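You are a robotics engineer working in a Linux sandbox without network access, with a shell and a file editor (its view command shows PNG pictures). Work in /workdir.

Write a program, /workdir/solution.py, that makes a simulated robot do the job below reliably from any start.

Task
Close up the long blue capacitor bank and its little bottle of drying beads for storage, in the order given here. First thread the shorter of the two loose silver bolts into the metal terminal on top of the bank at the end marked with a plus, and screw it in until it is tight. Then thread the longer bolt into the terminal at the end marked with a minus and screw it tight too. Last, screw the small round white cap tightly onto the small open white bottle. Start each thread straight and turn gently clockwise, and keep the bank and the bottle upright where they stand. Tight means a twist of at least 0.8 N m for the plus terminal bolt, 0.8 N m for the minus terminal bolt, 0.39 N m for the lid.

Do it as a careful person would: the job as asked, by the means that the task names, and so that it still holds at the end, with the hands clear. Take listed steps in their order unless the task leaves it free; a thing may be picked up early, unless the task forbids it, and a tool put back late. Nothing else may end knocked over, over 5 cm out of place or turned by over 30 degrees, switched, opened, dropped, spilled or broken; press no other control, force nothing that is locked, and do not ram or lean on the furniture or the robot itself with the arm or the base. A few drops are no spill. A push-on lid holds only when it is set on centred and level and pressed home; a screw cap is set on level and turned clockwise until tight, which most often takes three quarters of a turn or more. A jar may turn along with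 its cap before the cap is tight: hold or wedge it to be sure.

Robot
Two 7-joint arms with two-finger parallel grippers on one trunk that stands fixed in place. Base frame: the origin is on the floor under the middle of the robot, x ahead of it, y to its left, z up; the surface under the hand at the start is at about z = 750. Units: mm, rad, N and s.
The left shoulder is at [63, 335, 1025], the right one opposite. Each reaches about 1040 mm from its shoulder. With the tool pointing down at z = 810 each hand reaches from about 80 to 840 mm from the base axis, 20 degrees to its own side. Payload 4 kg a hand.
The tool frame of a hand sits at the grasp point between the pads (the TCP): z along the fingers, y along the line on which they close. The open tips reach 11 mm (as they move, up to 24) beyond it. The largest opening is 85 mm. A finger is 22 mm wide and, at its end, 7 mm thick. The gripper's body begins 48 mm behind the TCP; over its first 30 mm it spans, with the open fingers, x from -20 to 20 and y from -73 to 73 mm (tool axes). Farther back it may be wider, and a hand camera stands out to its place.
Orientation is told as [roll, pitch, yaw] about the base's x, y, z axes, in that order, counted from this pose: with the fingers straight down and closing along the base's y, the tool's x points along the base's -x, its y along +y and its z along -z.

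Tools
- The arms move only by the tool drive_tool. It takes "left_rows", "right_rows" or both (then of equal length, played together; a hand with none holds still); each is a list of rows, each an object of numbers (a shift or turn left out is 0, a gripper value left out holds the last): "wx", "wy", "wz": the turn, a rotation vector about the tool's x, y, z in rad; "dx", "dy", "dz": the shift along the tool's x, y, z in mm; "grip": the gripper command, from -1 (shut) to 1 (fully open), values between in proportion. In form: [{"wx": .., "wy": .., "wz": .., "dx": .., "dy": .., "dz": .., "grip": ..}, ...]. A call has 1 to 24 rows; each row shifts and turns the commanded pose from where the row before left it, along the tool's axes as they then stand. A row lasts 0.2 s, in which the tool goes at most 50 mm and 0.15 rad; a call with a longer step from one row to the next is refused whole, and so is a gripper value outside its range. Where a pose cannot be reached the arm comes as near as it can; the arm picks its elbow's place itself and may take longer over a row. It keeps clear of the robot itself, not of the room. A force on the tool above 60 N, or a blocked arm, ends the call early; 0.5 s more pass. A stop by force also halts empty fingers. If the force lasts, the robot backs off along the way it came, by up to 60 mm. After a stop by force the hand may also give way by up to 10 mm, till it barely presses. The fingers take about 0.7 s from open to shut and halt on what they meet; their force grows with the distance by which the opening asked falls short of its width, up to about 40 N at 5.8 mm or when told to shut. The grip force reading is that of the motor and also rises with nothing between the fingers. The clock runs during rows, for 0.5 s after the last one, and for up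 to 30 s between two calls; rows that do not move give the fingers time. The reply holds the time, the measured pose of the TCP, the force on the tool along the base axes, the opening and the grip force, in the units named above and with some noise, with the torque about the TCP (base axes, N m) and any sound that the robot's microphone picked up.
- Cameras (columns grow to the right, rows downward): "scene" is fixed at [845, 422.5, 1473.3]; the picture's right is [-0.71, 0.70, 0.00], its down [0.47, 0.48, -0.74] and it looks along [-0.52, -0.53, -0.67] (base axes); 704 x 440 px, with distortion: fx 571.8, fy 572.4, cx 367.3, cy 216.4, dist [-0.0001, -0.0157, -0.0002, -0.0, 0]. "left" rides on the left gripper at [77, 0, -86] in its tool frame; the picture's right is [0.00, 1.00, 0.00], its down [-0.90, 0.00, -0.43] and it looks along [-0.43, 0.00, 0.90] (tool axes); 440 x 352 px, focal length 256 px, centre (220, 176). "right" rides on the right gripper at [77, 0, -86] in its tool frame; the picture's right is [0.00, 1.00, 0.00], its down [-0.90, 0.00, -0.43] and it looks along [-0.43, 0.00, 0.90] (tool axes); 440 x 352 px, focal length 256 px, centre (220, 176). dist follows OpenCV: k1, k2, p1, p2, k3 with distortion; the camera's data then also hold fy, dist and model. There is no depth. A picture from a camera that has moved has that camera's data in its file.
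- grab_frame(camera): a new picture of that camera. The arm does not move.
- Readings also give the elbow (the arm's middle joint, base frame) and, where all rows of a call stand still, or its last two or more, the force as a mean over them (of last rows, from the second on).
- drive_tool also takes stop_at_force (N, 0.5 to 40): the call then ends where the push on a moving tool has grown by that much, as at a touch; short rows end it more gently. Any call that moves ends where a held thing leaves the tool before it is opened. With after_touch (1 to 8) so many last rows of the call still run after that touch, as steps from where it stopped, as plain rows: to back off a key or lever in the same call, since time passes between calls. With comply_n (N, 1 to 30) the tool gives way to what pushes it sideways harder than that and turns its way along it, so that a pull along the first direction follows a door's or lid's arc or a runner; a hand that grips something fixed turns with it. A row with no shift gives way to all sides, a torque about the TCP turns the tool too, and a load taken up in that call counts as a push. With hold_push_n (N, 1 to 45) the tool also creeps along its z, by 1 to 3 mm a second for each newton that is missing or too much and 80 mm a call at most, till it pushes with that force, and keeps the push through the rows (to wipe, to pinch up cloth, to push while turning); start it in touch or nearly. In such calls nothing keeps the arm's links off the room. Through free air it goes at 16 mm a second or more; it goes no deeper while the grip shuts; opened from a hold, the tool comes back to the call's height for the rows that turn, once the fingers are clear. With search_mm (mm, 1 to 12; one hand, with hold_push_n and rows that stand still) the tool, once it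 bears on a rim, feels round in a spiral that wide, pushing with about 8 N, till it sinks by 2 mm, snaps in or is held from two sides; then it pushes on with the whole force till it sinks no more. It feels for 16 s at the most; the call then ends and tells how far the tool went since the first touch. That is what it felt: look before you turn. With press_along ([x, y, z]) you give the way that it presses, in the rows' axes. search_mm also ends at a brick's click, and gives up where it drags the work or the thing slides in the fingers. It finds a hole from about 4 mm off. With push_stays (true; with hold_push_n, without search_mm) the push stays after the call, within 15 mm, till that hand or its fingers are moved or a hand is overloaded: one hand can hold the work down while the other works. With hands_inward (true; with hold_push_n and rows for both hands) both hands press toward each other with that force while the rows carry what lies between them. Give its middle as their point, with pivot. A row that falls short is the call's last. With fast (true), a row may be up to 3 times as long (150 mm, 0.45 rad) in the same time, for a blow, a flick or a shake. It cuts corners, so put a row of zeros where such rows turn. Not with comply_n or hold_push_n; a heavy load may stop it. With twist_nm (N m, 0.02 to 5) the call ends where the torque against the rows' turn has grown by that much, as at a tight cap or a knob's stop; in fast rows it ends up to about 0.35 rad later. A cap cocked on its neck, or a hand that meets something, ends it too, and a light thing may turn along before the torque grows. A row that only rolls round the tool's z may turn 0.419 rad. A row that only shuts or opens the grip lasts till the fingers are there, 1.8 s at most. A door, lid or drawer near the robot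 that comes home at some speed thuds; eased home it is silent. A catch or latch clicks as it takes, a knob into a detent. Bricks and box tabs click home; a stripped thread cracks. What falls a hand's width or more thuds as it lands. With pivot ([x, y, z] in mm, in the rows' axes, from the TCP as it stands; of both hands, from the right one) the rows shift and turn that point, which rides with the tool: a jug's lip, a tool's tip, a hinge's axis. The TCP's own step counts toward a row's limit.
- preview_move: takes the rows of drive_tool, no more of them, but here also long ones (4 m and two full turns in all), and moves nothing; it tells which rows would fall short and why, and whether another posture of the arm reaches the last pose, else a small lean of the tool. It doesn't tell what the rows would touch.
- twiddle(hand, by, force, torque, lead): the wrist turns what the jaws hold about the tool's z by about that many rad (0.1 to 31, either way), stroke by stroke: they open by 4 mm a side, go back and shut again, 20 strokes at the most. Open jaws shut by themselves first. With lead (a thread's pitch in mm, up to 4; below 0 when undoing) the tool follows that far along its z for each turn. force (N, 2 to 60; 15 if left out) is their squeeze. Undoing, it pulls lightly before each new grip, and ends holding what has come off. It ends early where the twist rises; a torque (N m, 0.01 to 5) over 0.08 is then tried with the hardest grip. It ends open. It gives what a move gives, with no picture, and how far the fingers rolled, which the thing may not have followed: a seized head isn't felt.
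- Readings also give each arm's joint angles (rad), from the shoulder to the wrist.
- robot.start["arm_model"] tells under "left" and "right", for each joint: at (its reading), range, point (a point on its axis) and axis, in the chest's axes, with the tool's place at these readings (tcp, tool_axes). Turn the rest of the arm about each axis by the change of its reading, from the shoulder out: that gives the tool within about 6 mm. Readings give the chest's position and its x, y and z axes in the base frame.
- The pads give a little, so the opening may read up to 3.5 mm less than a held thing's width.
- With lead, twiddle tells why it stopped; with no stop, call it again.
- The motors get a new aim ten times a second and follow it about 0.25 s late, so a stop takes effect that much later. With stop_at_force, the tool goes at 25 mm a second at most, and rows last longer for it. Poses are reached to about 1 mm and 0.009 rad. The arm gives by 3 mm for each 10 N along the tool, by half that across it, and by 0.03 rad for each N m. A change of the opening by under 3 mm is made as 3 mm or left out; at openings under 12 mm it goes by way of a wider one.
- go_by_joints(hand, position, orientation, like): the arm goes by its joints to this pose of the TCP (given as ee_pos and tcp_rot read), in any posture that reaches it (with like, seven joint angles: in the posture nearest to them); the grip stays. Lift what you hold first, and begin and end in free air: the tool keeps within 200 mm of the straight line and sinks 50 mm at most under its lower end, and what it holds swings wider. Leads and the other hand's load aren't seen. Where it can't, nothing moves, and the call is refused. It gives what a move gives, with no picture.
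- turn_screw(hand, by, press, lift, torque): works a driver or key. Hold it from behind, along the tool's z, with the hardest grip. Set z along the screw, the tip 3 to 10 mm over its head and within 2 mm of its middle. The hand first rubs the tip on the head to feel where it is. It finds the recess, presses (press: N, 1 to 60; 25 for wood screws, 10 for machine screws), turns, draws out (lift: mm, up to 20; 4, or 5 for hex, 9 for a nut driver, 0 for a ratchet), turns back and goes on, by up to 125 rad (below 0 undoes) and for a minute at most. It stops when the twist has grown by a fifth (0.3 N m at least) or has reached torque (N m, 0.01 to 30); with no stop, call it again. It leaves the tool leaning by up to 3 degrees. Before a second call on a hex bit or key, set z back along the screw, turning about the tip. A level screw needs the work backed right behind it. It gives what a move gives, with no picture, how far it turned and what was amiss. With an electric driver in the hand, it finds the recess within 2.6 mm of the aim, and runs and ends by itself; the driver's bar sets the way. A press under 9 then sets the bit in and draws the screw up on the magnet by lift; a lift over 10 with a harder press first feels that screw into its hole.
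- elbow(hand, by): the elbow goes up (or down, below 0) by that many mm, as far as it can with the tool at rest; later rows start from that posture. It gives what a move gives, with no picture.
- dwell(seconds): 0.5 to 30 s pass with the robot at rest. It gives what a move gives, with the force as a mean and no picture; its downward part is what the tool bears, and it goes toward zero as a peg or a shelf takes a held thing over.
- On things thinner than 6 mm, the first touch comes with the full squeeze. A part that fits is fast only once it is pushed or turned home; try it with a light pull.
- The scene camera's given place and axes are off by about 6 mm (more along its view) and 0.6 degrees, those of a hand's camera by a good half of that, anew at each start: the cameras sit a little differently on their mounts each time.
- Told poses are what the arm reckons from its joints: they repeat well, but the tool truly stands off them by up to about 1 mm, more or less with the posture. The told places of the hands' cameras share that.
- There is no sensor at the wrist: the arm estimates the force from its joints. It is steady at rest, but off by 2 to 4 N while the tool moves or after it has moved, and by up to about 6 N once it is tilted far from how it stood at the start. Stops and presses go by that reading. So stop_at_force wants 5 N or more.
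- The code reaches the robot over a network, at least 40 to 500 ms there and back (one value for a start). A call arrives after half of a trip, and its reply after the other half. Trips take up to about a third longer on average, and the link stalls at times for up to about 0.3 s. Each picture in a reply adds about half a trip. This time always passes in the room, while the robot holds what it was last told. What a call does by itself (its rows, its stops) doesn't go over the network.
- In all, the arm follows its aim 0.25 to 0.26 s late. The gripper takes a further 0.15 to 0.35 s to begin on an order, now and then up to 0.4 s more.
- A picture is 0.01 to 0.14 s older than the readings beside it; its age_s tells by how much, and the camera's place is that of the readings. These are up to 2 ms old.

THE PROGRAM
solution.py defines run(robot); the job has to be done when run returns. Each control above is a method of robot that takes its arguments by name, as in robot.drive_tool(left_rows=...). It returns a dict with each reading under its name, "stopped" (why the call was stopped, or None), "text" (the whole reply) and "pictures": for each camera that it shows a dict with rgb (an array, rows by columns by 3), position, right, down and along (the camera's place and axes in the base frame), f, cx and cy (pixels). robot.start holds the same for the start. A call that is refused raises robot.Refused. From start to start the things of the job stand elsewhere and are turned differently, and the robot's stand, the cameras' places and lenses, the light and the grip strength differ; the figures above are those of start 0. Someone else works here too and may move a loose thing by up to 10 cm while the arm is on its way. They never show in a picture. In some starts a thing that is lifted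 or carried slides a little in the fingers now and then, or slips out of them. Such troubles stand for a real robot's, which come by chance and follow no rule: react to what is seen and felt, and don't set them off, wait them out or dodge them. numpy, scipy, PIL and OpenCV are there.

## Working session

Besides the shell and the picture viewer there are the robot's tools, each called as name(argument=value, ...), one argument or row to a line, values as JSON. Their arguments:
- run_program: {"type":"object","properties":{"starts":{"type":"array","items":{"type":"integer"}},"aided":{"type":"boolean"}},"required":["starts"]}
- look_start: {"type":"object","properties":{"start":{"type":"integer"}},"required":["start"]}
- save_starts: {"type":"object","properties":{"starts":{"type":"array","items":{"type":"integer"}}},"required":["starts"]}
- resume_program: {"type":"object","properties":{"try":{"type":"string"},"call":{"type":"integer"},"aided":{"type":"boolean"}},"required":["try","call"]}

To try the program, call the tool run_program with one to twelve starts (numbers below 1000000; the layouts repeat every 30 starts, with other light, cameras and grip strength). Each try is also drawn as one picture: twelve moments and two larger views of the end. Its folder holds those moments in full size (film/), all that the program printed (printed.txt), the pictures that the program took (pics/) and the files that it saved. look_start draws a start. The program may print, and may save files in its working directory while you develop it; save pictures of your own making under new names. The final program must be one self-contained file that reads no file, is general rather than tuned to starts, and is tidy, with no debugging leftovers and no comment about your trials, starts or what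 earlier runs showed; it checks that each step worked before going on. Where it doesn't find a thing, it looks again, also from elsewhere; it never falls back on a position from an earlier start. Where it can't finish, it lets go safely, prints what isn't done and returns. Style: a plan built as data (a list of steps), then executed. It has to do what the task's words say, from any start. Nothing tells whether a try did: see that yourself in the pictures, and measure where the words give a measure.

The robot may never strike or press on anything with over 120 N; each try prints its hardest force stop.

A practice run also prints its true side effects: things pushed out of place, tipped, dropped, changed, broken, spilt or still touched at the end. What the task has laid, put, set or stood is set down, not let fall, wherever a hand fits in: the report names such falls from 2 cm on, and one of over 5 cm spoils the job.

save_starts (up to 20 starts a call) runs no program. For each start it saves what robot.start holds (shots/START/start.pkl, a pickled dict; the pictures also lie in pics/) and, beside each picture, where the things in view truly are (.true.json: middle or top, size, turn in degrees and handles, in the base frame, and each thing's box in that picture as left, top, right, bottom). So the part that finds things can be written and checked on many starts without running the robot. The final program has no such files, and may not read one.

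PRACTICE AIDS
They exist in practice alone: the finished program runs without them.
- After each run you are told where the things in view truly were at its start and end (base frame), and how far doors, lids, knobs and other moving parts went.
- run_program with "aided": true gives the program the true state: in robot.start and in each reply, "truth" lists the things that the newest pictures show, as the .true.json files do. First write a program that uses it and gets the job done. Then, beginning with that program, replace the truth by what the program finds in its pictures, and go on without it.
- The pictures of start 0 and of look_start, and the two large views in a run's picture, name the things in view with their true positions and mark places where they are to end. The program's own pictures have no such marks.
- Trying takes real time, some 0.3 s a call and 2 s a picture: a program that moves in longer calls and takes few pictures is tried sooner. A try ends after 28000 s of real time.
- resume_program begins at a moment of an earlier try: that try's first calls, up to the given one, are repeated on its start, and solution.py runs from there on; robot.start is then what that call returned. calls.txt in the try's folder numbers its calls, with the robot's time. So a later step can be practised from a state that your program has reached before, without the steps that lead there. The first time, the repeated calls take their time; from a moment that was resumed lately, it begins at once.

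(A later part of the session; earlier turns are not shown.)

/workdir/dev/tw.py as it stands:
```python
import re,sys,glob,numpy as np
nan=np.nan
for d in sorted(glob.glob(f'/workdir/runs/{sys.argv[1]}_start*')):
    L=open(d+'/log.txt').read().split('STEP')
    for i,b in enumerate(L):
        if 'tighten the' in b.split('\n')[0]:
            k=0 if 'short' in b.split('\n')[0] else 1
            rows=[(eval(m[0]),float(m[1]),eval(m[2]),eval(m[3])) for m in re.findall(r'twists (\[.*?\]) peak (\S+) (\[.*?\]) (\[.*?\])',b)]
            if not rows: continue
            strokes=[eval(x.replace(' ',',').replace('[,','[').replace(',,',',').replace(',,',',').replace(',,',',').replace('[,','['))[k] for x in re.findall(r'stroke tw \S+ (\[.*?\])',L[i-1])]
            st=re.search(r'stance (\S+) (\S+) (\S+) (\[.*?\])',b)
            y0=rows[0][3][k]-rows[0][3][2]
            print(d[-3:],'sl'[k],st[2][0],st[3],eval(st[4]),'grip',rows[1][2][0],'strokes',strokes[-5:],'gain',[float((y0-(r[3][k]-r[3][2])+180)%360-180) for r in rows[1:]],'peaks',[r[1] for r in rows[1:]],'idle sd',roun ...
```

run_program(
  starts=[260,261,262,263,264,265,266,268,269,245,247,253],
  aided=true,
)

```text
start 260: the program ran to its end; ended at 1383 s after 638 calls; force stops 0; side effects: none; picture: runs/050_start260/film.png
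truly, at the start (base frame, mm): supercapacitor bank middle [574.0, -140.0, 821.0], turned -98.0 degrees; silica gel bottle middle [377.0, 322.0, 782.0], turned -8.0 degrees; plus terminal bolt middle [430.0, -180.0, 776.0], turned 90.0 degrees; minus terminal bolt middle [430.0, -20.0, 784.0], turned 90.0 degrees; plus terminal nut middle [430.0, -180.0, 765.0], turned to 90.0 degrees (shut 0.0, open 7862.0); plus terminal washer middle [430.0, -180.0, 758.0], slid to -0.2 (shut 0.0, open 27.0); minus terminal nut middle [430.0, -20.0, 765.0], turned to 90.0 degrees (shut 0.0, open 12470.0); minus terminal washer middle [430.0, -20.0, 758.0], slid to -0.2 (shut 0.0, open 43.0); lid middle [420.0, 120.0, 756.0], turned 90.0 degrees
truly, at the end (base frame, mm): supercapacitor bank middle [574.0, -139.0, 821.0], turned -99.0 degrees; silica gel bottle middle [380.0, 320.0, 782.0], turned -4.0 degrees; black box lid middle [676.0, -584.0, 813.0], turned 105.0 degrees; pen pot middle [645.0, 570.0, 799.0], turned 90.0 degrees; minus terminal bolt middle [548.0, -304.0, 919.0], turned 158.0 degrees; minus terminal nut middle [548.0, -304.0, 900.0], turned to 90.0 degrees (shut 0.0, open 12470.0); minus terminal washer middle [548.0, -304.0, 894.0], slid to -0.1 (shut 0.0, open 43.0); black storage box middle [676.0, -584.0, 789.0], turned 105.0 degrees; disc case lid middle [678.0, -590.0, 760.0], turned to -0.0 degrees (shut 0.0, open 175.0); clear disc case middle [678.0, -590.0, 754.0], turned 105.0 degrees; lid middle [380.0, 320.0, 812.0], turned -124.0 degrees; steel parts dish middle [700.0, 345.0, 771.0], turned 90.0 degrees; yellow duster middle [802.0, 537.0, 751.0], its own corners [[905.0, 437.0, 751.0], [904.0, 634.0, 751.0], [706.0, 634.0, 751.0], [707.0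, 437.0, 752.0]], 100% lying open
truly, parts that move: plus terminal nut turns from 0 (shut) to 7862 (open) degrees: 90 at the start, 90 to 90 on the way, 90 at the end; plus terminal washer slides from 0 (shut) to 27 (open) mm: -0.2 at the start, -0.2 to -0 on the way, -0.1 at the end; minus terminal nut turns from 0 (shut) to 12470 (open) degrees: 90 at the start, 90 to 90 on the way, 90 at the end; minus terminal washer slides from 0 (shut) to 43 (open) mm: -0.2 at the start, -0.2 to -0 on the way, -0.1 at the end; disc case lid turns from 0 (shut) to 175 (open) degrees: -0 at the start, -0 to -0 on the way, -0 at the end; black probe-end clip lever turns from 0 (shut) to 38 (open) degrees: 3.1 at the start, 3.1 to 3.1 on the way, 3.1 at the end; minus spring washer slides from 0 (shut) to 44 (open) mm: 0.3 at the start, 0.3 to 0.3 on the way, 0.3 at the end; red probe-end clip lever turns from 0 (shut) to 38 (open) degrees: 3.4 at the start, 3.4 to 3.4 on the way, 3.4 at the end
Both bolts and the cap are screwed on.

start 261: the program ran to its end; ended at 1218 s after 569 calls; force stops 0; side effects: none; picture: runs/050_start261/film.png
truly, at the start (base frame, mm): supercapacitor bank middle [555.0, -84.0, 821.0], turned 112.0 degrees; silica gel bottle middle [379.0, 286.0, 782.0], turned -144.0 degrees; plus terminal bolt middle [380.0, -130.0, 776.0], turned 90.0 degrees; lid middle [370.0, 170.0, 756.0], turned 90.0 degrees; minus terminal bolt middle [380.0, 30.0, 784.0], turned 90.0 degrees; plus terminal nut middle [380.0, -130.0, 765.0], turned to 90.0 degrees (shut 0.0, open 7862.0); plus terminal washer middle [380.0, -130.0, 758.0], slid to -0.2 (shut 0.0, open 27.0); insulating tape middle [620.0, 200.0, 759.0], turned 90.0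 degrees; steel parts dish middle [650.0, 395.0, 771.0], turned 90.0 degrees; minus terminal nut middle [380.0, 30.0, 765.0], turned to 90.0 degrees (shut 0.0, open 12470.0); minus terminal washer middle [380.0, 30.0, 758.0], slid to -0.2 (shut 0.0, open 43.0); round battery middle [715.0, 290.0, 757.0], turned 78.0 degrees; nine-volt battery middle [718.0, 215.0, 774.0], turned 75.0 degrees
truly, at the end (base frame, mm): supercapacitor bank middle [555.0, -83.0, 821.0], turned 111.0 degrees; silica gel bottle middle [379.0, 286.0, 782.0], turned -145.0 degrees; black box lid middle [626.0, -534.0, 813.0], turned 105.0 degrees; pen pot middle [595.0, 620.0, 799.0], turned 90.0 degrees; black storage box middle [626.0, -534.0, 789.0], turned 105.0 degrees; disc case lid middle [628.0, -540.0, 760.0], turned to -0.0 degrees (shut 0.0, open 175.0); clear disc case middle [628.0, -540.0, 754.0], turned 105.0 degrees; steel parts dish middle [650.0, 395.0, 771.0], turned 90.0 degrees; lid middle [379.0, 286.0, 812.0], turned -164.0 degrees; plus terminal bolt middle [612.0, -231.0, 911.0], turned 169.0 degrees; plus terminal nut middle [612.0, -231.0, 900.0], turned to 90.0 degrees (shut 0.0, open 7862.0); yellow duster middle [752.0, 587.0, 751.0], its own corners [[855.0, 487.0, 751.0], [854.0, 684.0, 751.0], [656.0, 684.0, 751.0], [657.0, 487.0, 752.0]], 100% lying open; plus terminal washer middle [612.0, -231.0, 894.0], slid to -0.1 (shut 0.0, open 27.0)
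truly, parts that move: plus terminal nut turns from 0 (shut) to 7862 (open) degrees: 90 at the start, 90 to 90 on the way, 90 at the end; plus terminal washer slides from 0 (shut) to 27 (open) mm: -0.2 at the start, -0.2 to -0 on the way, -0.1 at the end; minus terminal nut turns from 0 (shut) to 12470 (open) degrees: 90 at the start, 90 to 90 on the way, 90 at the end; minus terminal washer slides from 0 (shut) to 43 (open) mm: -0.2 at the start, -0.2 to 0 on the way, -0.1 at the end; disc case lid turns from 0 (shut) to 175 (open) degrees: -0 at the start, -0 to -0 on the way, -0 at the end; red probe-end clip lever turns from 0 (shut) to 38 (open) degrees: 3.4 at the start, 3.4 to 3.4 on the way, 3.4 at the end; multimeter hold button slides from 0 (shut) to 2 (open) mm: -0 at the start, -0 to -0 on the way, -0 at the end; multimeter range dial turns from 0 (shut) to 180 (open) degrees: 54 at the start, 54 to 54 on the way, 54 at the end
Both bolts and the cap are screwed on.

start 262: the program ran to its end; ended at 1382 s after 629 calls; force stops 0; side effects: none; picture: runs/050_start262/film.png
truly, at the start (base frame, mm): supercapacitor bank middle [402.0, -132.0, 821.0], turned -95.0 degrees; silica gel bottle middle [399.0, 238.0, 782.0], turned 130.0 degrees; plus terminal bolt middle [330.0, -180.0, 776.0], turned 90.0 degrees; plus terminal nut middle [330.0, -180.0, 765.0], turned to 90.0 degrees (shut 0.0, open 7862.0); minus terminal bolt middle [330.0, -20.0, 784.0], turned 90.0 degrees; plus terminal washer middle [330.0, -180.0, 758.0], slid to -0.2 (shut 0.0, open 27.0); lid middle [320.0, 120.0, 756.0], turned 90.0 degrees; minus terminal nut middle [330.0, -20.0, 765.0], turned to 90.0 degrees (shut 0.0, open 12470.0); minus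 terminal washer middle [330.0, -20.0, 758.0], slid to -0.2 (shut 0.0, open 43.0); insulating tape middle [570.0, 150.0, 759.0], turned 90.0 degrees; steel parts dish middle [600.0, 345.0, 771.0], turned 90.0 degrees
truly, at the end (base frame, mm): supercapacitor bank middle [405.0, -133.0, 821.0], turned -97.0 degrees; silica gel bottle middle [398.0, 239.0, 782.0], turned 140.0 degrees; black box lid middle [576.0, -584.0, 813.0], turned 105.0 degrees; disc case lid middle [578.0, -590.0, 760.0], turned to -0.0 degrees (shut 0.0, open 175.0); clear disc case middle [578.0, -590.0, 754.0], turned 105.0 degrees; blank disc middle [664.0, -720.0, 811.0], turned -150.0 degrees; shrink-wrapped pack of blank discs middle [664.0, -720.0, 782.0], turned 90.0 degrees; disc spindle middle [664.0, -720.0, 804.0], turned 90.0 degrees; steel parts dish middle [600.0, 345.0, 771.0], turned 90.0 degrees; red test probe middle [723.0, -452.0, 758.0], turned 89.0 degrees; black test probe middle [678.0, -393.0, 756.0], turned 57.0 degrees; black probe lead middle [722.0, -443.0, 754.0]; power adapter middle [814.0, -621.0, 791.0], turned 65.0 degrees; lid middle [398.0, 239.0, 812.0], turned 176.0 degrees; red probe-end clip lever middle [725.0, -383.0, 764.0], turned to 3.4 degrees (shut 0.0, open 38.0); adapter cord middle [813.0, -537.0, 771.0]
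truly, parts that move: plus terminal nut turns from 0 (shut) to 7862 (open) degrees: 90 at the start, 90 to 90 on the way, 90 at the end; plus terminal washer slides from 0 (shut) to 27 (open) mm: -0.2 at the start, -0.2 to -0 on the way, -0.1 at the end; minus terminal nut turns from 0 (shut) to 12470 (open) degrees: 90 at the start, 90 to 90 on the way, 90 at the end; minus terminal washer slides from 0 (shut) to 43 (open) mm: -0.2 at the start, -0.2 to -0 on the way, -0.1 at the end; disc case lid turns from 0 (shut) to 175 (open) degrees: -0 at the start, -0 to -0 on the way, -0 at the end; power strip switch turns from -11 (shut) to 11 (open) degrees: -11 at the start, -11 to -11 on the way, -11 at the end; black probe-end clip lever turns from 0 (shut) to 38 (open) degrees: 3.1 at the start, 3.1 to 3.1 on the way, 3.1 at the end; multimeter range dial turns from 0 (shut) to 180 (open) degrees: 54 at the start, 54 to 54 on the way, 54 at the end
Both bolts and the cap are screwed on.

start 263: the program ran to its end; ended at 1184 s after 559 calls; force stops 0; side effects: none; picture: runs/050_start263/film.png
truly, at the start (base frame, mm): supercapacitor bank middle [550.0, -137.0, 821.0], turned 96.0 degrees; silica gel bottle middle [400.0, 419.0, 782.0], turned -19.0 degrees; minus terminal bolt middle [380.0, -20.0, 784.0], turned 90.0 degrees; plus terminal bolt middle [380.0, -180.0, 776.0], turned 90.0 degrees; minus terminal nut middle [380.0, -20.0, 765.0], turned to 90.0 degrees (shut 0.0, open 12470.0); plus terminal nut middle [380.0, -180.0, 765.0], turned to 90.0 degrees (shut 0.0, open 7862.0); minus terminal washer middle [380.0, -20.0, 758.0], slid to -0.2 (shut 0.0, open 43.0); plus terminal washer middle [380.0, -180.0, 758.0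], slid to -0.2 (shut 0.0, open 27.0); lid middle [370.0, 120.0, 756.0], turned 90.0 degrees; insulating tape middle [620.0, 150.0, 759.0], turned 90.0 degrees
truly, at the end (base frame, mm): supercapacitor bank middle [550.0, -137.0, 821.0], turned 95.0 degrees; silica gel bottle middle [400.0, 420.0, 782.0], turned -17.0 degrees; black box lid middle [626.0, -584.0, 813.0], turned 105.0 degrees; pen pot middle [595.0, 570.0, 799.0], turned 90.0 degrees; lid middle [400.0, 420.0, 812.0], turned -117.0 degrees; black storage box middle [626.0, -584.0, 789.0], turned 105.0 degrees; disc case lid middle [628.0, -590.0, 760.0], turned to -0.0 degrees (shut 0.0, open 175.0); plus terminal bolt middle [563.0, -295.0, 911.0], turned 163.0 degrees; clear disc case middle [628.0, -590.0, 754.0], turned 105.0 degrees; plus terminal nut middle [563.0, -295.0, 900.0], turned to 90.0 degrees (shut 0.0, open 7862.0); plus terminal washer middle [563.0, -295.0, 894.0], slid to -0.0 (shut 0.0, open 27.0); yellow duster middle [752.0, 537.0, 751.0], its own corners [[855.0, 437.0, 751.0], [854.0, 634.0, 751.0], [656.0, 634.0, 751.0], [657.0, 437.0, 752.0]], 100% lying open; steel parts dish middle [650.0, 345.0, 771.0], turned 90.0 degrees; black test probe middle [728.0, -393.0, 756.0], turned 57.0 degrees; black probe lead middle [772.0, -443.0, 754.0]
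truly, parts that move: minus terminal nut turns from 0 (shut) to 12470 (open) degrees: 90 at the start, 90 to 90 on the way, 90 at the end; plus terminal nut turns from 0 (shut) to 7862 (open) degrees: 90 at the start, 90 to 90 on the way, 90 at the end; minus terminal washer slides from 0 (shut) to 43 (open) mm: -0.2 at the start, -0.2 to -0 on the way, -0.1 at the end; plus terminal washer slides from 0 (shut) to 27 (open) mm: -0.2 at the start, -0.2 to -0 on the way, -0 at the end; multimeter range dial turns from 0 (shut) to 180 (open) degrees: 54 at the start, 54 to 54 on the way, 54 at the end; disc case lid turns from 0 (shut) to 175 (open) degrees: -0 at the start, -0 to -0 on the way, -0 at the end; minus spring washer slides from 0 (shut) to 44 (open) mm: 0.3 at the start, 0.3 to 0.3 on the way, 0.3 at the end; multimeter hold button slides from 0 (shut) to 2 (open) mm: -0 at the start, -0 to -0 on the way, -0 at the end
Both bolts and the cap are screwed on.

start 264: the program ran to its end; ended at 1260 s after 582 calls; force stops 0; side effects: none; picture: runs/050_start264/film.png
truly, at the start (base frame, mm): supercapacitor bank middle [632.0, -206.0, 821.0], turned 71.0 degrees; silica gel bottle middle [495.0, 333.0, 782.0], turned 98.0 degrees; lid middle [420.0, 70.0, 756.0], turned 90.0 degrees; minus terminal bolt middle [430.0, -70.0, 784.0], turned 90.0 degrees; plus terminal bolt middle [430.0, -230.0, 776.0], turned 90.0 degrees; minus terminal nut middle [430.0, -70.0, 765.0], turned to 90.0 degrees (shut 0.0, open 12470.0); minus terminal washer middle [430.0, -70.0, 758.0], slid to -0.2 (shut 0.0, open 43.0); plus terminal nut middle [430.0, -230.0, 765.0], turned to 90.0 degrees (shut 0.0, open 7862.0); plus terminal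 washer middle [430.0, -230.0, 758.0], slid to -0.2 (shut 0.0, open 27.0)
truly, at the end (base frame, mm): supercapacitor bank middle [632.0, -206.0, 821.0], turned 71.0 degrees; silica gel bottle middle [493.0, 334.0, 782.0], turned 85.0 degrees; plus terminal bolt middle [579.0, -356.0, 911.0], turned 178.0 degrees; plus terminal nut middle [579.0, -356.0, 900.0], turned to 90.0 degrees (shut 0.0, open 7862.0); plus terminal washer middle [579.0, -356.0, 894.0], slid to -0.1 (shut 0.0, open 27.0); black box lid middle [676.0, -634.0, 813.0], turned 105.0 degrees; black storage box middle [676.0, -634.0, 789.0], turned 105.0 degrees; lid middle [493.0, 334.0, 812.0], turned -147.0 degrees; disc case lid middle [678.0, -640.0, 760.0], turned to -0.0 degrees (shut 0.0, open 175.0); clear disc case middle [678.0, -640.0, 754.0], turned 105.0 degrees; black test probe middle [778.0, -443.0, 756.0], turned 57.0 degrees
truly, parts that move: minus terminal nut turns from 0 (shut) to 12470 (open) degrees: 90 at the start, 90 to 90 on the way, 90 at the end; minus terminal washer slides from 0 (shut) to 43 (open) mm: -0.2 at the start, -0.2 to -0 on the way, -0.1 at the end; plus terminal nut turns from 0 (shut) to 7862 (open) degrees: 90 at the start, 90 to 90 on the way, 90 at the end; plus terminal washer slides from 0 (shut) to 27 (open) mm: -0.2 at the start, -0.2 to -0 on the way, -0.1 at the end; disc case lid turns from 0 (shut) to 175 (open) degrees: -0 at the start, -0 to -0 on the way, -0 at the end; black probe-end clip lever turns from 0 (shut) to 38 (open) degrees: 3.1 at the start, 3.1 to 3.1 on the way, 3.1 at the end; multimeter range dial turns from 0 (shut) to 180 (open) degrees: 54 at the start, 54 to 54 on the way, 54 at the end; minus spring washer slides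 from 0 (shut) to 44 (open) mm: 0.3 at the start, 0.3 to 0.3 on the way, 0.3 at the end
Both bolts and the cap are screwed on.

start 265: the program ran to its end; ended at 1516 s after 677 calls; force stops 0; side effects: none; picture: runs/050_start265/film.png
truly, at the start (base frame, mm): supercapacitor bank middle [477.0, -152.0, 821.0], turned -91.0 degrees; silica gel bottle middle [309.0, 406.0, 782.0], turned -63.0 degrees; minus terminal bolt middle [330.0, -20.0, 784.0], turned 90.0 degrees; plus terminal bolt middle [330.0, -180.0, 776.0], turned 90.0 degrees; minus terminal nut middle [330.0, -20.0, 765.0], turned to 90.0 degrees (shut 0.0, open 12470.0); plus terminal nut middle [330.0, -180.0, 765.0], turned to 90.0 degrees (shut 0.0, open 7862.0); minus terminal washer middle [330.0, -20.0, 758.0], slid to -0.2 (shut 0.0, open 43.0); plus terminal washer middle [330.0, -180.0, 758.0], slid to -0.2 (shut 0.0, open 27.0); lid middle [320.0, 120.0, 756.0], turned 90.0 degrees
truly, at the end (base frame, mm): supercapacitor bank middle [477.0, -152.0, 821.0], turned -92.0 degrees; silica gel bottle middle [311.0, 405.0, 782.0], turned -76.0 degrees; black box lid middle [576.0, -584.0, 813.0], turned 105.0 degrees; pen pot middle [545.0, 570.0, 799.0], turned 90.0 degrees; minus terminal bolt middle [472.0, -319.0, 919.0], turned 145.0 degrees; minus terminal nut middle [472.0, -319.0, 900.0], turned to 90.0 degrees (shut 0.0, open 12470.0); minus terminal washer middle [472.0, -319.0, 894.0], slid to -0.1 (shut 0.0, open 43.0); disc case lid middle [578.0, -590.0, 760.0], turned to -0.0 degrees (shut 0.0, open 175.0); clear disc case middle [578.0, -590.0, 754.0], turned 105.0 degrees; lid middle [311.0, 405.0, 812.0], turned -128.0 degrees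; yellow duster middle [702.0, 537.0, 751.0], its own corners [[805.0, 437.0, 751.0], [804.0, 634.0, 751.0], [606.0, 634.0, 751.0], [607.0, 437.0, 752.0]], 100% lying open; steel parts dish middle [600.0, 345.0, 771.0], turned 90.0 degrees; red test probe middle [722.0, -453.0, 758.0], turned 89.0 degrees; black test probe middle [678.0, -393.0, 756.0], turned 57.0 degrees; black probe lead middle [722.0, -443.0, 754.0]; red probe-end clip lever middle [724.0, -383.0, 764.0], turned to 3.4 degrees (shut 0.0, open 38.0)
truly, parts that move: minus terminal nut turns from 0 (shut) to 12470 (open) degrees: 90 at the start, 90 to 90 on the way, 90 at the end; plus terminal nut turns from 0 (shut) to 7862 (open) degrees: 90 at the start, 90 to 90 on the way, 90 at the end; minus terminal washer slides from 0 (shut) to 43 (open) mm: -0.2 at the start, -0.2 to -0 on the way, -0.1 at the end; plus terminal washer slides from 0 (shut) to 27 (open) mm: -0.2 at the start, -0.2 to -0 on the way, -0.1 at the end; disc case lid turns from 0 (shut) to 175 (open) degrees: -0 at the start, -0 to -0 on the way, -0 at the end; power strip switch turns from -11 (shut) to 11 (open) degrees: -11 at the start, -11 to -11 on the way, -11 at the end; multimeter range dial turns from 0 (shut) to 180 (open) degrees: 54 at the start, 54 to 54 on the way, 54 at the end; multimeter hold button slides from 0 (shut) to 2 (open) mm: -0 at the start, -0 to -0 on the way, -0 at the end
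Both bolts and the cap are screwed on.

start 266: the program ran to its end; ended at 1303 s after 629 calls; force stops 0; side effects: none; picture: runs/050_start266/film.png
truly, at the start (base frame, mm): supercapacitor bank middle [512.0, -103.0, 821.0], turned 101.0 degrees; silica gel bottle middle [348.0, 341.0, 782.0], turned 140.0 degrees; minus terminal bolt middle [330.0, 30.0, 784.0], turned 90.0 degrees; plus terminal bolt middle [330.0, -130.0, 776.0], turned 90.0 degrees; plus terminal nut middle [330.0, -130.0, 765.0], turned to 90.0 degrees (shut 0.0, open 7862.0); plus terminal washer middle [330.0, -130.0, 758.0], slid to -0.2 (shut 0.0, open 27.0); minus terminal nut middle [330.0, 30.0, 765.0], turned to 90.0 degrees (shut 0.0, open 12470.0); insulating tape middle [570.0, 200.0, 759.0], turned 90.0 degrees; minus terminal washer middle [330.0, 30.0, 758.0], slid to -0.2 (shut 0.0, open 43.0); steel parts dish middle [600.0, 395.0, 771.0], turned 90.0 degrees; lid middle [320.0, 170.0, 756.0], turned 90.0 degrees; nine-volt battery middle [668.0, 215.0, 774.0], turned 75.0 degrees; round battery middle [665.0, 291.0, 757.0], turned 78.0 degrees; nine-volt battery middle [680.0, 165.0, 774.0], turned 100.0 degrees; round battery middle [700.0, 291.0, 757.0], turned 98.0 degrees; multimeter range dial middle [756.0, -187.0, 784.0], turned to 54.0 degrees (shut 0.0, open 180.0)
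truly, at the end (base frame, mm): supercapacitor bank middle [512.0, -104.0, 821.0], turned 101.0 degrees; silica gel bottle middle [351.0, 341.0, 782.0], turned 149.0 degrees; black box lid middle [576.0, -534.0, 813.0], turned 105.0 degrees; pen pot middle [545.0, 620.0, 799.0], turned 90.0 degrees; black storage box middle [576.0, -534.0, 789.0], turned 105.0 degrees; disc case lid middle [578.0, -540.0, 760.0], turned to -0.0 degrees (shut 0.0, open 175.0); blank disc middle [664.0, -670.0, 811.0], turned -150.0 degrees; blank disc middle [664.0, -670.0, 809.0], turned 170.0 degrees; blank disc middle [664.0, -670.0, 807.0], turned 90.0 degrees; clear disc case middle [578.0, -540.0, 754.0], turned 105.0 degrees; shrink-wrapped pack of blank discs middle [664.0, -670.0, 782.0], turned 90.0 degrees; offcut of white wire middle [644.0, -718.0, 778.0]; lid middle [351.0, 341.0, 812.0], turned -125.0 degrees; plus terminal bolt middle [541.0, -260.0, 911.0], turned 164.0 degrees; disc spindle middle [664.0, -670.0, 804.0], turned 90.0 degrees; steel parts dish middle [600.0, 395.0, 771.0], turned 90.0 degrees
truly, parts that move: plus terminal nut turns from 0 (shut) to 7862 (open) degrees: 90 at the start, 90 to 90 on the way, 90 at the end; plus terminal washer slides from 0 (shut) to 27 (open) mm: -0.2 at the start, -0.2 to -0 on the way, -0.1 at the end; minus terminal nut turns from 0 (shut) to 12470 (open) degrees: 90 at the start, 90 to 90 on the way, 90 at the end; minus terminal washer slides from 0 (shut) to 43 (open) mm: -0.2 at the start, -0.2 to 0 on the way, -0.1 at the end; multimeter range dial turns from 0 (shut) to 180 (open) degrees: 54 at the start, 54 to 54 on the way, 54 at the end; disc case lid turns from 0 (shut) to 175 (open) degrees: -0 at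 the start, -0 to -0 on the way, -0 at the end; black probe-end clip lever turns from 0 (shut) to 38 (open) degrees: 3.1 at the start, 3.1 to 3.1 on the way, 3.1 at the end; red probe-end clip lever turns from 0 (shut) to 38 (open) degrees: 3.4 at the start, 3.4 to 3.4 on the way, 3.4 at the end
Both bolts and the cap are screwed on.

start 268: the program ran to its end; ended at 1366 s after 662 calls; force stops 0; side effects: none; picture: runs/050_start268/film.png
truly, at the start (base frame, mm): supercapacitor bank middle [581.0, -121.0, 821.0], turned 106.0 degrees; silica gel bottle middle [348.0, 330.0, 782.0], turned 153.0 degrees; plus terminal bolt middle [380.0, -180.0, 776.0], turned 90.0 degrees; plus terminal nut middle [380.0, -180.0, 765.0], turned to 90.0 degrees (shut 0.0, open 7862.0); plus terminal washer middle [380.0, -180.0, 758.0], slid to -0.2 (shut 0.0, open 27.0); minus terminal bolt middle [380.0, -20.0, 784.0], turned 90.0 degrees; lid middle [370.0, 120.0, 756.0], turned 90.0 degrees; minus terminal nut middle [380.0, -20.0, 765.0], turned to 90.0 degrees (shut 0.0, open 12470.0); minus terminal washer middle [380.0, -20.0, 758.0], slid to -0.2 (shut 0.0, open 43.0); insulating tape middle [620.0, 150.0, 759.0], turned 90.0 degrees
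truly, at the end (base frame, mm): supercapacitor bank middle [581.0, -121.0, 821.0], turned 105.0 degrees; silica gel bottle middle [346.0, 331.0, 782.0], turned 153.0 degrees; black box lid middle [626.0, -584.0, 813.0], turned 105.0 degrees; pen pot middle [595.0, 570.0, 799.0], turned 90.0 degrees; black storage box middle [626.0, -584.0, 789.0], turned 105.0 degrees; disc case lid middle [628.0, -590.0, 760.0], turned to -0.0 degrees (shut 0.0, open 175.0); clear disc case middle [628.0, -590.0, 754.0], turned 105.0 degrees; lid middle [346.0, 331.0, 812.0], turned -128.0 degrees; plus terminal bolt middle [622.0, -274.0, 911.0], turned 171.0 degrees; plus terminal nut middle [622.0, -274.0, 900.0], turned to 90.0 degrees (shut 0.0, open 7862.0); plus terminal washer middle [622.0, -274.0, 894.0], slid to -0.1 (shut 0.0, open 27.0); steel parts dish middle [650.0, 345.0, 771.0], turned 90.0 degrees; yellow duster middle [752.0, 537.0, 751.0], its own corners [[855.0, 437.0, 751.0], [854.0, 634.0, 751.0], [655.0, 634.0, 751.0], [657.0, 437.0, 752.0]], 100% lying open; black test probe middle [728.0, -393.0, 756.0], turned 57.0 degrees; black probe lead middle [772.0, -443.0, 754.0]
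truly, parts that move: plus terminal nut turns from 0 (shut) to 7862 (open) degrees: 90 at the start, 90 to 90 on the way, 90 at the end; plus terminal washer slides from 0 (shut) to 27 (open) mm: -0.2 at the start, -0.2 to 0 on the way, -0.1 at the end; minus terminal nut turns from 0 (shut) to 12470 (open) degrees: 90 at the start, 90 to 90 on the way, 90 at the end; minus terminal washer slides from 0 (shut) to 43 (open) mm: -0.2 at the start, -0.2 to -0 on the way, -0.1 at the end; disc case lid turns from 0 (shut) to 175 (open) degrees: -0 at the start, -0 to -0 on the way, -0 at the end; multimeter range dial turns from 0 (shut) to 180 (open) degrees: 54 at the start, 54 to 54 on the way, 54 at the end; minus spring washer slides from 0 (shut) to 44 (open) mm: 0.3 at the start, 0.3 to 0.3 on the way, 0.3 at the end; black probe-end clip lever turns from 0 (shut) to 38 (open) degrees: 3.1 at the start, 3.1 to 3.1 on the way, 3.1 at the end
Could not calibrate the right camera: the sightings of the cap disagree.
Both bolts and the cap are screwed on.

start 269: the program ran to its end; ended at 1627 s after 907 calls; force stops 0; side effects: none; picture: runs/050_start269/film.png
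truly, at the start (base frame, mm): supercapacitor bank middle [503.0, -189.0, 821.0], turned -77.0 degrees; silica gel bottle middle [306.0, 142.0, 782.0], turned 15.0 degrees; plus terminal bolt middle [380.0, -230.0, 776.0], turned 90.0 degrees; plus terminal nut middle [380.0, -230.0, 765.0], turned to 90.0 degrees (shut 0.0, open 7862.0); lid middle [370.0, 70.0, 756.0], turned 90.0 degrees; plus terminal washer middle [380.0, -230.0, 758.0], slid to -0.2 (shut 0.0, open 27.0); minus terminal bolt middle [380.0, -70.0, 784.0], turned 90.0 degrees; insulating tape middle [620.0, 100.0, 759.0], turned 90.0 degrees; minus terminal nut middle [380.0, -70.0, 765.0], turned to 90.0 degrees (shut 0.0, open 12470.0); minus terminal washer middle [380.0, -70.0, 758.0], slid to -0.2 (shut 0.0, open 43.0); steel parts dish middle [650.0, 295.0, 771.0], turned 90.0 degrees; nine-volt battery middle [718.0, 115.0, 774.0], turned 75.0 degrees; round battery middle [715.0, 191.0, 757.0], turned 78.0 degrees; nine-volt battery middle [730.0, 65.0, 774.0], turned 100.0 degrees; multimeter range dial middle [806.0, -287.0, 784.0], turned to 54.0 degrees (shut 0.0, open 180.0); multimeter middle [790.0, -285.0, 766.0], turned 83.0 degrees
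truly, at the end (base frame, mm): supercapacitor bank middle [503.0, -189.0, 821.0], turned -78.0 degrees; silica gel bottle middle [307.0, 143.0, 782.0], turned 15.0 degrees; minus terminal bolt middle [538.0, -352.0, 919.0], turned 101.0 degrees; black box lid middle [626.0, -634.0, 813.0], turned 105.0 degrees; minus terminal nut middle [538.0, -352.0, 900.0], turned to 90.0 degrees (shut 0.0, open 12470.0); minus spring washer middle [538.0, -352.0, 896.0], slid to 0.3 (shut 0.0, open 44.0); minus terminal washer middle [538.0, -352.0, 894.0], slid to -0.1 (shut 0.0, open 43.0); pen pot middle [595.0, 520.0, 799.0], turned 90.0 degrees; disc case lid middle [628.0, -640.0, 760.0], turned to -0.0 degrees (shut 0.0, open 175.0); clear disc case middle [628.0, -640.0, 754.0], turned 105.0 degrees; black test probe middle [728.0, -443.0, 756.0], turned 57.0 degrees; yellow duster middle [752.0, 487.0, 751.0], its own corners [[855.0, 387.0, 751.0], [854.0, 584.0, 751.0], [656.0, 584.0, 751.0], [657.0, 387.0, 752.0]], 100% lying open
truly, parts that move: plus terminal nut turns from 0 (shut) to 7862 (open) degrees: 90 at the start, 90 to 90 on the way, 90 at the end; plus terminal washer slides from 0 (shut) to 27 (open) mm: -0.2 at the start, -0.2 to -0 on the way, -0.1 at the end; minus terminal nut turns from 0 (shut) to 12470 (open) degrees: 90 at the start, 90 to 90 on the way, 90 at the end; minus terminal washer slides from 0 (shut) to 43 (open) mm: -0.2 at the start, -0.2 to 0 on the way, -0.1 at the end; multimeter range dial turns from 0 (shut) to 180 (open) degrees: 54 at the start, 54 to 54 on the way, 54 at the end; black probe-end clip lever turns from 0 (shut) to 38 (open) degrees: 3.1 at the start, 3.1 to 3.1 on the way, 3.1 at the end; disc case lid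 turns from 0 (shut) to 175 (open) degrees: -0 at the start, -0 to -0 on the way, -0 at the end; minus spring washer slides from 0 (shut) to 44 (open) mm: 0.3 at the start, 0.3 to 0.3 on the way, 0.3 at the end
Could not take hold of the bottle: the arms find no way to work there together.
Could not take hold of the bottle: the arms find no way to work there together.
Could not take hold of the bottle: the arms find no way to work there together.
Could not take hold of the bottle: the arms find no way to work there together.
Could not take hold of the bottle: the arms find no way to work there together.
Not done: take hold of the bottle; screw the cap tight.

start 245: the program ran to its end; ended at 1305 s after 611 calls; force stops 0; side effects: none; picture: runs/050_start245/film.png
truly, at the start (base frame, mm): supercapacitor bank middle [453.0, -117.0, 821.0], turned -112.0 degrees; silica gel bottle middle [259.0, 183.0, 782.0], turned -91.0 degrees; plus terminal bolt middle [330.0, -180.0, 776.0], turned 90.0 degrees; minus terminal bolt middle [330.0, -20.0, 784.0], turned 90.0 degrees; plus terminal nut middle [330.0, -180.0, 765.0], turned to 90.0 degrees (shut 0.0, open 7862.0); plus terminal washer middle [330.0, -180.0, 758.0], slid to -0.2 (shut 0.0, open 27.0); lid middle [320.0, 120.0, 756.0], turned 90.0 degrees; minus terminal nut middle [330.0, -20.0, 765.0], turned to 90.0 degrees (shut 0.0, open 12470.0); minus terminal washer middle [330.0, -20.0, 758.0], slid to -0.2 (shut 0.0, open 43.0); insulating tape middle [570.0, 150.0, 759.0], turned 90.0 degrees; steel parts dish middle [600.0, 345.0, 771.0], turned 90.0 degrees; nine-volt battery middle [668.0, 165.0, 774.0], turned 75.0 degrees; round battery middle [665.0, 241.0,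 757.0], turned 78.0 degrees; nine-volt battery middle [680.0, 115.0, 774.0], turned 100.0 degrees
truly, at the end (base frame, mm): supercapacitor bank middle [453.0, -117.0, 821.0], turned -112.0 degrees; silica gel bottle middle [263.0, 186.0, 782.0], turned -105.0 degrees; black box lid middle [576.0, -584.0, 813.0], turned 105.0 degrees; pen pot middle [545.0, 570.0, 799.0], turned 90.0 degrees; black storage box middle [576.0, -584.0, 789.0], turned 105.0 degrees; disc case lid middle [578.0, -590.0, 760.0], turned to -0.0 degrees (shut 0.0, open 175.0); clear disc case middle [578.0, -590.0, 754.0], turned 105.0 degrees; blank disc middle [664.0, -720.0, 811.0], turned -150.0 degrees; minus terminal bolt middle [390.0, -272.0, 919.0], turned 154.0 degrees; shrink-wrapped pack of blank discs middle [664.0, -720.0, 782.0], turned 90.0 degrees; minus terminal nut middle [390.0, -272.0, 900.0], turned to 90.0 degrees (shut 0.0, open 12470.0); minus terminal washer middle [390.0, -272.0, 894.0], slid to -0.1 (shut 0.0, open 43.0); disc spindle middle [664.0, -720.0, 804.0], turned 90.0 degrees; steel parts dish middle [600.0, 345.0, 771.0], turned 90.0 degrees; red test probe middle [723.0, -452.0, 758.0], turned 89.0 degrees; black test probe middle [678.0, -393.0, 756.0], turned 57.0 degrees
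truly, parts that move: plus terminal nut turns from 0 (shut) to 7862 (open) degrees: 90 at the start, 90 to 90.1 on the way, 90.1 at the end; plus terminal washer slides from 0 (shut) to 27 (open) mm: -0.2 at the start, -0.2 to -0 on the way, -0.1 at the end; minus terminal nut turns from 0 (shut) to 12470 (open) degrees: 90 at the start, 90 to 90 on the way, 90 at the end; minus terminal washer slides from 0 (shut) to 43 (open) mm: -0.2 at the start, -0.2 to 0 on the way, -0.1 at the end; disc case lid turns from 0 (shut) to 175 (open) degrees: -0 at the start, -0 to -0 on the way, -0 at the end; power strip switch turns from -11 (shut) to 11 (open) degrees: -11 at the start, -11 to -11 on the way, -11 at the end; black probe-end clip lever turns from 0 (shut) to 38 (open) degrees: 3.1 at the start, 3.1 to 3.1 on the way, 3.1 at the end; red probe-end clip lever turns from 0 (shut) to 38 (open) degrees: 3.4 at the start, 3.4 to 3.4 on the way, 3.4 at the end
Both bolts and the cap are screwed on.

start 247: the program ran to its end; ended at 1318 s after 625 calls; force stops 0; side effects: none; picture: runs/050_start247/film.png
truly, at the start (base frame, mm): supercapacitor bank middle [513.0, -166.0, 821.0], turned -176.0 degrees; silica gel bottle middle [303.0, 324.0, 782.0], turned 156.0 degrees; lid middle [370.0, 70.0, 756.0], turned 90.0 degrees; minus terminal bolt middle [380.0, -70.0, 784.0], turned 90.0 degrees; insulating tape middle [620.0, 100.0, 759.0], turned 90.0 degrees; minus terminal nut middle [380.0, -70.0, 765.0], turned to 90.0 degrees (shut 0.0, open 12470.0); minus terminal washer middle [380.0, -70.0, 758.0], slid to -0.2 (shut 0.0, open 43.0); plus terminal bolt middle [380.0, -230.0, 776.0], turned 90.0 degrees; steel parts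 dish middle [650.0, 295.0, 771.0], turned 90.0 degrees; nine-volt battery middle [718.0, 115.0, 774.0], turned 75.0 degrees; round battery middle [715.0, 190.0, 757.0], turned 78.0 degrees; nine-volt battery middle [730.0, 65.0, 774.0], turned 100.0 degrees
truly, at the end (base frame, mm): supercapacitor bank middle [512.0, -166.0, 821.0], turned -177.0 degrees; silica gel bottle middle [303.0, 325.0, 782.0], turned 156.0 degrees; black box lid middle [626.0, -634.0, 813.0], turned 105.0 degrees; pen pot middle [595.0, 520.0, 799.0], turned 90.0 degrees; disc case lid middle [628.0, -640.0, 760.0], turned to -0.0 degrees (shut 0.0, open 175.0); clear disc case middle [628.0, -640.0, 754.0], turned 105.0 degrees; lid middle [303.0, 325.0, 812.0], turned -133.0 degrees; black test probe middle [728.0, -443.0, 756.0], turned 57.0 degrees; yellow duster middle [752.0, 487.0, 751.0], its own corners [[855.0, 387.0, 751.0], [854.0, 584.0, 751.0], [656.0, 584.0, 751.0], [657.0, 387.0, 752.0]], 100% lying open; black probe lead middle [772.0, -493.0, 754.0]; steel parts dish middle [650.0, 295.0, 771.0], turned 90.0 degrees
truly, parts that move: minus terminal nut turns from 0 (shut) to 12470 (open) degrees: 90 at the start, 90 to 90 on the way, 90 at the end; minus terminal washer slides from 0 (shut) to 43 (open) mm: -0.2 at the start, -0.2 to -0 on the way, -0.1 at the end; disc case lid turns from 0 (shut) to 175 (open) degrees: -0 at the start, -0 to -0 on the way, -0 at the end; multimeter range dial turns from 0 (shut) to 180 (open) degrees: 54 at the start, 54 to 54 on the way, 54 at the end; plus terminal nut turns from 0 (shut) to 7862 (open) degrees: 90 at the start, 90 to 90 on the way, 90 at the end; plus terminal washer slides from 0 (shut) to 27 (open) mm: -0.2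 at the start, -0.2 to -0 on the way, -0.1 at the end; minus spring washer slides from 0 (shut) to 44 (open) mm: 0.3 at the start, 0.3 to 0.3 on the way, 0.3 at the end; black probe-end clip lever turns from 0 (shut) to 38 (open) degrees: 3.1 at the start, 3.1 to 3.1 on the way, 3.1 at the end
Could not pick up the long bolt: the long bolt is not where it was.
Both bolts and the cap are screwed on.

start 253: the program ran to its end; ended at 1945 s after 927 calls; force stops 0; side effects: none; picture: runs/050_start253/film.png
truly, at the start (base frame, mm): supercapacitor bank middle [501.0, -180.0, 821.0], turned -1.0 degrees; silica gel bottle middle [306.0, 13.0, 782.0], turned -57.0 degrees; plus terminal bolt middle [380.0, -280.0, 776.0], turned 90.0 degrees; plus terminal washer middle [380.0, -280.0, 758.0], slid to -0.2 (shut 0.0, open 27.0); lid middle [370.0, 20.0, 756.0], turned 90.0 degrees; minus terminal bolt middle [380.0, -120.0, 784.0], turned 90.0 degrees; insulating tape middle [620.0, 50.0, 759.0], turned 90.0 degrees; minus terminal nut middle [380.0, -120.0, 765.0], turned to 90.0 degrees (shut 0.0, open 12470.0); minus terminal washer middle [380.0, -120.0, 758.0], slid to -0.2 (shut 0.0, open 43.0); steel parts dish middle [650.0, 245.0, 771.0], turned 90.0 degrees; nine-volt battery middle [718.0, 65.0, 774.0], turned 75.0 degrees
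truly, at the end (base frame, mm): supercapacitor bank middle [501.0, -180.0, 821.0], turned -2.0 degrees; silica gel bottle middle [306.0, 14.0, 782.0], turned -57.0 degrees; black box lid middle [626.0, -684.0, 813.0], turned 105.0 degrees; black storage box middle [626.0, -684.0, 789.0], turned 105.0 degrees; disc case lid middle [628.0, -690.0, 760.0], turned to -0.0 degrees (shut 0.0, open 175.0); clear disc case middle [628.0, -690.0, 754.0], turned 105.0 degrees; black test probe middle [728.0, -493.0, 756.0], turned 57.0 degrees; red test probe middle [773.0, -552.0, 758.0], turned 89.0 degrees; black probe lead middle [772.0, -543.0, 754.0]; red probe-end clip lever middle [775.0, -483.0, 764.0], turned to 3.4 degrees (shut 0.0, open 38.0); black probe-end clip lever middle [758.0, -431.0, 761.0], turned to 3.1 degrees (shut 0.0, open 38.0); red probe-end clip middle [777.0, -480.0, 758.0], turned -95.0 degrees; black probe-end clip middle [759.0, -428.0, 755.0], turned -101.0 degrees; shrink-wrapped pack of blank discs middle [714.0, -820.0, 782.0], turned 90.0 degrees; plus terminal bolt middle [342.0, -174.0, 911.0], turned -101.0 degrees
truly, parts that move: plus terminal washer slides from 0 (shut) to 27 (open) mm: -0.2 at the start, -0.2 to -0 on the way, -0.1 at the end; minus terminal nut turns from 0 (shut) to 12470 (open) degrees: 90 at the start, 90 to 90 on the way, 90 at the end; minus terminal washer slides from 0 (shut) to 43 (open) mm: -0.2 at the start, -0.2 to 0 on the way, -0.1 at the end; disc case lid turns from 0 (shut) to 175 (open) degrees: -0 at the start, -0 to -0 on the way, -0 at the end; red probe-end clip lever turns from 0 (shut) to 38 (open) degrees: 3.4 at the start, 3.4 to 3.4 on the way, 3.4 at the end; black probe-end clip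 lever turns from 0 (shut) to 38 (open) degrees: 3.1 at the start, 3.1 to 3.1 on the way, 3.1 at the end; multimeter hold button slides from 0 (shut) to 2 (open) mm: -0 at the start, -0 to -0 on the way, -0 at the end; multimeter range dial turns from 0 (shut) to 180 (open) degrees: 54 at the start, 54 to 54 on the way, 54 at the end
Could not take hold of the bottle: the arms find no way to work there together.
Could not take hold of the bottle: the arms find no way to work there together.
Could not take hold of the bottle: the arms find no way to work there together.
Could not take hold of the bottle: the arms find no way to work there together.
Could not take hold of the bottle: the arms find no way to work there together.
Not done: take hold of the bottle; screw the cap tight.
```

```bash
cd /workdir/runs; for s in 269 253; do echo == $s; sed -n '/STEP.*take hold of the bottle/,$p' 050_start$s/log.txt | grep -E "stance|SETBACK|clutter" | cut -c1-200 | head -18; grep -c REFUSED 050_start$s/trace.txt; done; grep -c REFUSED 050_start*/trace.txt; cd ../dev; python tw.py 050 | sed -E 's/strokes \[[^]]*\] //; s/idle.*//; s/, /,/g' | cut -c1-120
```

```text
== 269
  stance 0.28 right 0.0 [45.0, 90.0, 90.0] [2.35, 0.82, 0.83, 1.68, -2.25, -1.22, 0.99] [306.36, 272.38, 980.0]
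  stance 0.27 right 0.0 [24.74, 90.0, 90.0] [2.35, 0.82, 0.83, 1.68, -2.25, -1.22, 0.99] [306.36, 272.38, 980.0]
  stance 0.27 right 0.0 [65.26, 90.0, 90.0] [2.35, 0.82, 0.83, 1.68, -2.25, -1.22, 0.99] [306.36, 272.38, 980.0]
  stance 0.26 right 0.0 [4.47, 90.0, 90.0] [2.35, 0.82, 0.83, 1.68, -2.25, -1.22, 0.99] [306.36, 272.38, 980.0]
  stance 0.25 right 0.0 [-15.79, 90.0, 90.0] [2.35, 0.82, 0.83, 1.68, -2.25, -1.22, 0.99] [306.36, 272.38, 980.0]
  stance 0.25 right 354.0 [45.0, 90.0, 90.0] [2.32, 0.91, 0.89, 1.53, 0.75, 1.29, -2.03] [319.95, 271.67, 980.0]
  stance 0.24 right 354.0 [24.74, 90.0, 90.0] [2.32, 0.91, 0.89, 1.53, 0.75, 1.29, -2.03] [319.95, 271.67, 980.0]
  stance 0.24 right 354.0 [65.26, 90.0, 90.0] [2.32, 0.91, 0.89, 1.53, 0.75, 1.29, -2.03] [319.95, 271.67, 980.0]
  stance 0.24 right 0.0 [-36.05, 90.0, 90.0] [2.35, 0.82, 0.83, 1.68, -2.25, -1.22, 0.99] [306.36, 272.38, 980.0]
  stance 0.23 right 0.0 [45.0, 90.0, 90.0] [2.4, 0.86, 0.94, 1.68, 0.82, 1.16, -2.09] [306.36, 272.38, 980.0]
  stance 0.23 right 354.0 [4.47, 90.0, 90.0] [2.32, 0.91, 0.89, 1.53, 0.75, 1.29, -2.03] [319.95, 271.67, 980.0]
  stance 0.23 right 354.0 [45.0, 90.0, 90.0] [2.34, 0.93, 0.94, 1.53, 0.72, 1.27, -2.0] [319.95, 271.67, 980.0]
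  stance 0.28 right 0.0 [45.0, 90.0, 90.0] [2.35, 0.82, 0.83, 1.68, -2.25, -1.22, 0.99] [306.36, 272.38, 980.0]
  stance 0.27 right 0.0 [24.74, 90.0, 90.0] [2.35, 0.82, 0.83, 1.68, -2.25, -1.22, 0.99] [306.36, 272.38, 980.0]
  stance 0.27 right 0.0 [65.26, 90.0, 90.0] [2.35, 0.82, 0.83, 1.68, -2.25, -1.22, 0.99] [306.36, 272.38, 980.0]
  stance 0.26 right 0.0 [4.47, 90.0, 90.0] [2.35, 0.82, 0.83, 1.68, -2.25, -1.22, 0.99] [306.36, 272.38, 980.0]
  stance 0.25 right 0.0 [-15.79, 90.0, 90.0] [2.35, 0.82, 0.83, 1.68, -2.25, -1.22, 0.99] [306.36, 272.38, 980.0]
  stance 0.25 right 354.0 [45.0, 90.0, 90.0] [2.32, 0.91, 0.89, 1.53, 0.75, 1.29, -2.03] [319.95, 271.67, 980.0]
108
== 253
  stance 0.24 right 330.0 [45.0, 90.0, 90.0] [2.21, 0.94, 0.91, 1.47, 0.58, 1.59, -2.03] [369.85, 126.5, 980.0]
  stance 0.23 right 330.0 [45.0, 90.0, 90.0] [2.22, 0.95, 0.93, 1.47, 0.57, 1.58, -2.02] [369.85, 126.5, 980.0]
  stance 0.23 right 336.0 [45.0, 90.0, 90.0] [2.26, 0.85, 0.84, 1.6, 0.68, 1.52, -2.12] [357.73, 132.68, 980.0]
  stance 0.23 right 330.0 [24.74, 90.0, 90.0] [2.21, 0.94, 0.91, 1.47, 0.58, 1.59, -2.03] [369.85, 126.5, 980.0]
  stance 0.23 right 330.0 [65.26, 90.0, 90.0] [2.21, 0.94, 0.91, 1.47, 0.58, 1.59, -2.03] [369.85, 126.5, 980.0]
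  stance 0.23 right 330.0 [24.74, 90.0, 90.0] [2.22, 0.95, 0.93, 1.47, 0.57, 1.58, -2.02] [369.85, 126.5, 980.0]
  stance 0.23 right 330.0 [65.26, 90.0, 90.0] [2.22, 0.95, 0.93, 1.47, 0.57, 1.58, -2.02] [369.85, 126.5, 980.0]
  stance 0.22 right 336.0 [24.74, 90.0, 90.0] [2.26, 0.85, 0.84, 1.6, 0.68, 1.52, -2.12] [357.73, 132.68, 980.0]
  stance 0.22 right 336.0 [65.26, 90.0, 90.0] [2.26, 0.85, 0.84, 1.6, 0.68, 1.52, -2.12] [357.73, 132.68, 980.0]
  stance 0.22 right 330.0 [4.47, 90.0, 90.0] [2.21, 0.94, 0.91, 1.47, 0.58, 1.59, -2.03] [369.85, 126.5, 980.0]
  stance 0.22 right 330.0 [85.53, 90.0, 90.0] [2.21, 0.94, 0.91, 1.47, 0.58, 1.59, -2.03] [369.85, 126.5, 980.0]
  stance 0.22 right 330.0 [4.47, 90.0, 90.0] [2.22, 0.95, 0.93, 1.47, 0.57, 1.58, -2.02] [369.85, 126.5, 980.0]
  stance 0.24 right 330.0 [45.0, 90.0, 90.0] [2.21, 0.94, 0.91, 1.47, 0.58, 1.59, -2.03] [369.85, 126.5, 980.0]
  stance 0.23 right 330.0 [45.0, 90.0, 90.0] [2.22, 0.95, 0.93, 1.47, 0.57, 1.58, -2.02] [369.85, 126.5, 980.0]
  stance 0.23 right 336.0 [45.0, 90.0, 90.0] [2.26, 0.85, 0.84, 1.6, 0.68, 1.52, -2.12] [357.73, 132.68, 980.0]
  stance 0.23 right 330.0 [24.74, 90.0, 90.0] [2.21, 0.94, 0.91, 1.47, 0.58, 1.59, -2.03] [369.85, 126.5, 980.0]
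  stance 0.23 right 330.0 [65.26, 90.0, 90.0] [2.21, 0.94, 0.91, 1.47, 0.58, 1.59, -2.03] [369.85, 126.5, 980.0]
  stance 0.23 right 330.0 [24.74, 90.0, 90.0] [2.22, 0.95, 0.93, 1.47, 0.57, 1.58, -2.02] [369.85, 126.5, 980.0]
108
050_start245/trace.txt:0
050_start247/trace.txt:0
050_start253/trace.txt:108
050_start260/trace.txt:0
050_start261/trace.txt:0
050_start262/trace.txt:0
050_start263/trace.txt:0
050_start264/trace.txt:0
050_start265/trace.txt:0
050_start266/trace.txt:0
050_start268/trace.txt:0
050_start269/trace.txt:108
245 s l 276.0 [90.0,26.36,90.0] grip 35.8 gain [11.0,12.0,12.0] peaks [0.9,0.97,0.91] 
245 l r 102.0 [-90.0,26.36,90.0] grip 35.9 gain [12.0,12.0,13.0] peaks [0.57,1.02,1.07] 
247 s l 294.0 [90.0,26.36,90.0] grip 36.1 gain [10.0,10.0,11.0] peaks [0.87,0.91,0.84] 
247 l l 258.0 [90.0,26.36,90.0] grip 36.5 gain [11.0,13.0,13.0] peaks [0.95,0.67,0.64] 
253 s l 264.0 [90.0,26.36,90.0] grip 36.5 gain [11.0,11.0,11.0,12.0,11.0] peaks [0.6,0.79,0.86,0.72,0.81] 
253 l l 294.0 [90.0,26.36,90.0] grip 36.4 gain [12.0,12.0,12.0,12.0,13.0] peaks [0.7,0.88,0.66,0.75,0.88] 
260 s l 300.0 [90.0,26.36,90.0] grip 34.1 gain [13.0,14.0,14.0] peaks [1.15,1.11,1.05] 
260 l l 336.0 [90.0,26.36,90.0] grip 33.5 gain [12.0,14.0,14.0] peaks [0.96,1.12,1.06] 
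261 s l 6.0 [90.0,26.36,90.0] grip 34.4 gain [10.0,12.0,13.0] peaks [1.08,0.84,0.77] 
261 l l 276.0 [90.0,26.36,90.0] grip 34.8 gain [10.0,10.0,10.0] peaks [0.86,0.89,0.9] 
262 s l 276.0 [90.0,26.36,90.0] grip 38.4 gain [12.0,12.0,12.0] peaks [0.86,0.95,0.92] 
262 l r 90.0 [-90.0,26.36,84.27] grip 39.4 gain [12.0,13.0,13.0] peaks [0.87,1.01,1.1] 
263 s l 348.0 [90.0,26.36,90.0] grip 42.1 gain [14.0,15.0,14.0] peaks [1.15,0.91,0.92] 
263 l l 288.0 [90.0,26.36,90.0] grip 41.9 gain [10.0] peaks [1.17] 
264 s l 342.0 [90.0,26.36,90.0] grip 32.3 gain [12.0,12.0,12.0] peaks [1.12,0.92,1.09] 
264 l l 342.0 [90.0,26.36,90.0] grip 31.5 gain [9.0] peaks [1.18] 
265 s l 276.0 [90.0,26.36,90.0] grip 32.7 gain [10.0,10.0,11.0,11.0,11.0,11.0,10.0] peaks [0.51,0.41,0.59,0.82,0.56,0.73
265 l l 336.0 [90.0,26.36,90.0] grip 32.3 gain [12.0,12.0,12.0,12.0,12.0] peaks [0.82,0.84,0.81,0.58,0.65] 
266 s l 354.0 [90.0,26.36,90.0] grip 32.0 gain [12.0,13.0,13.0,13.0,13.0] peaks [0.87,0.85,0.59,0.85,0.74] 
266 l l 276.0 [90.0,26.36,90.0] grip 31.6 gain [11.0,12.0,12.0] peaks [0.86,0.83,0.92] 
268 s l 6.0 [90.0,26.36,90.0] grip 31.8 gain [10.0,12.0,11.0,11.0,11.0] peaks [0.87,0.72,0.67,0.72,0.84] 
268 l l 270.0 [90.0,26.36,90.0] grip 31.7 gain [11.0,11.0,11.0] peaks [0.95,0.73,1.0] 
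269 s l 276.0 [90.0,26.36,90.0] grip 36.6 gain [10.0,12.0,12.0,12.0,12.0] peaks [0.6,0.69,0.76,0.8,0.7] 
269 l l 348.0 [90.0,26.36,90.0] grip 36.7 gain [11.0,12.0,12.0] peaks [0.94,0.75,0.99] 
```

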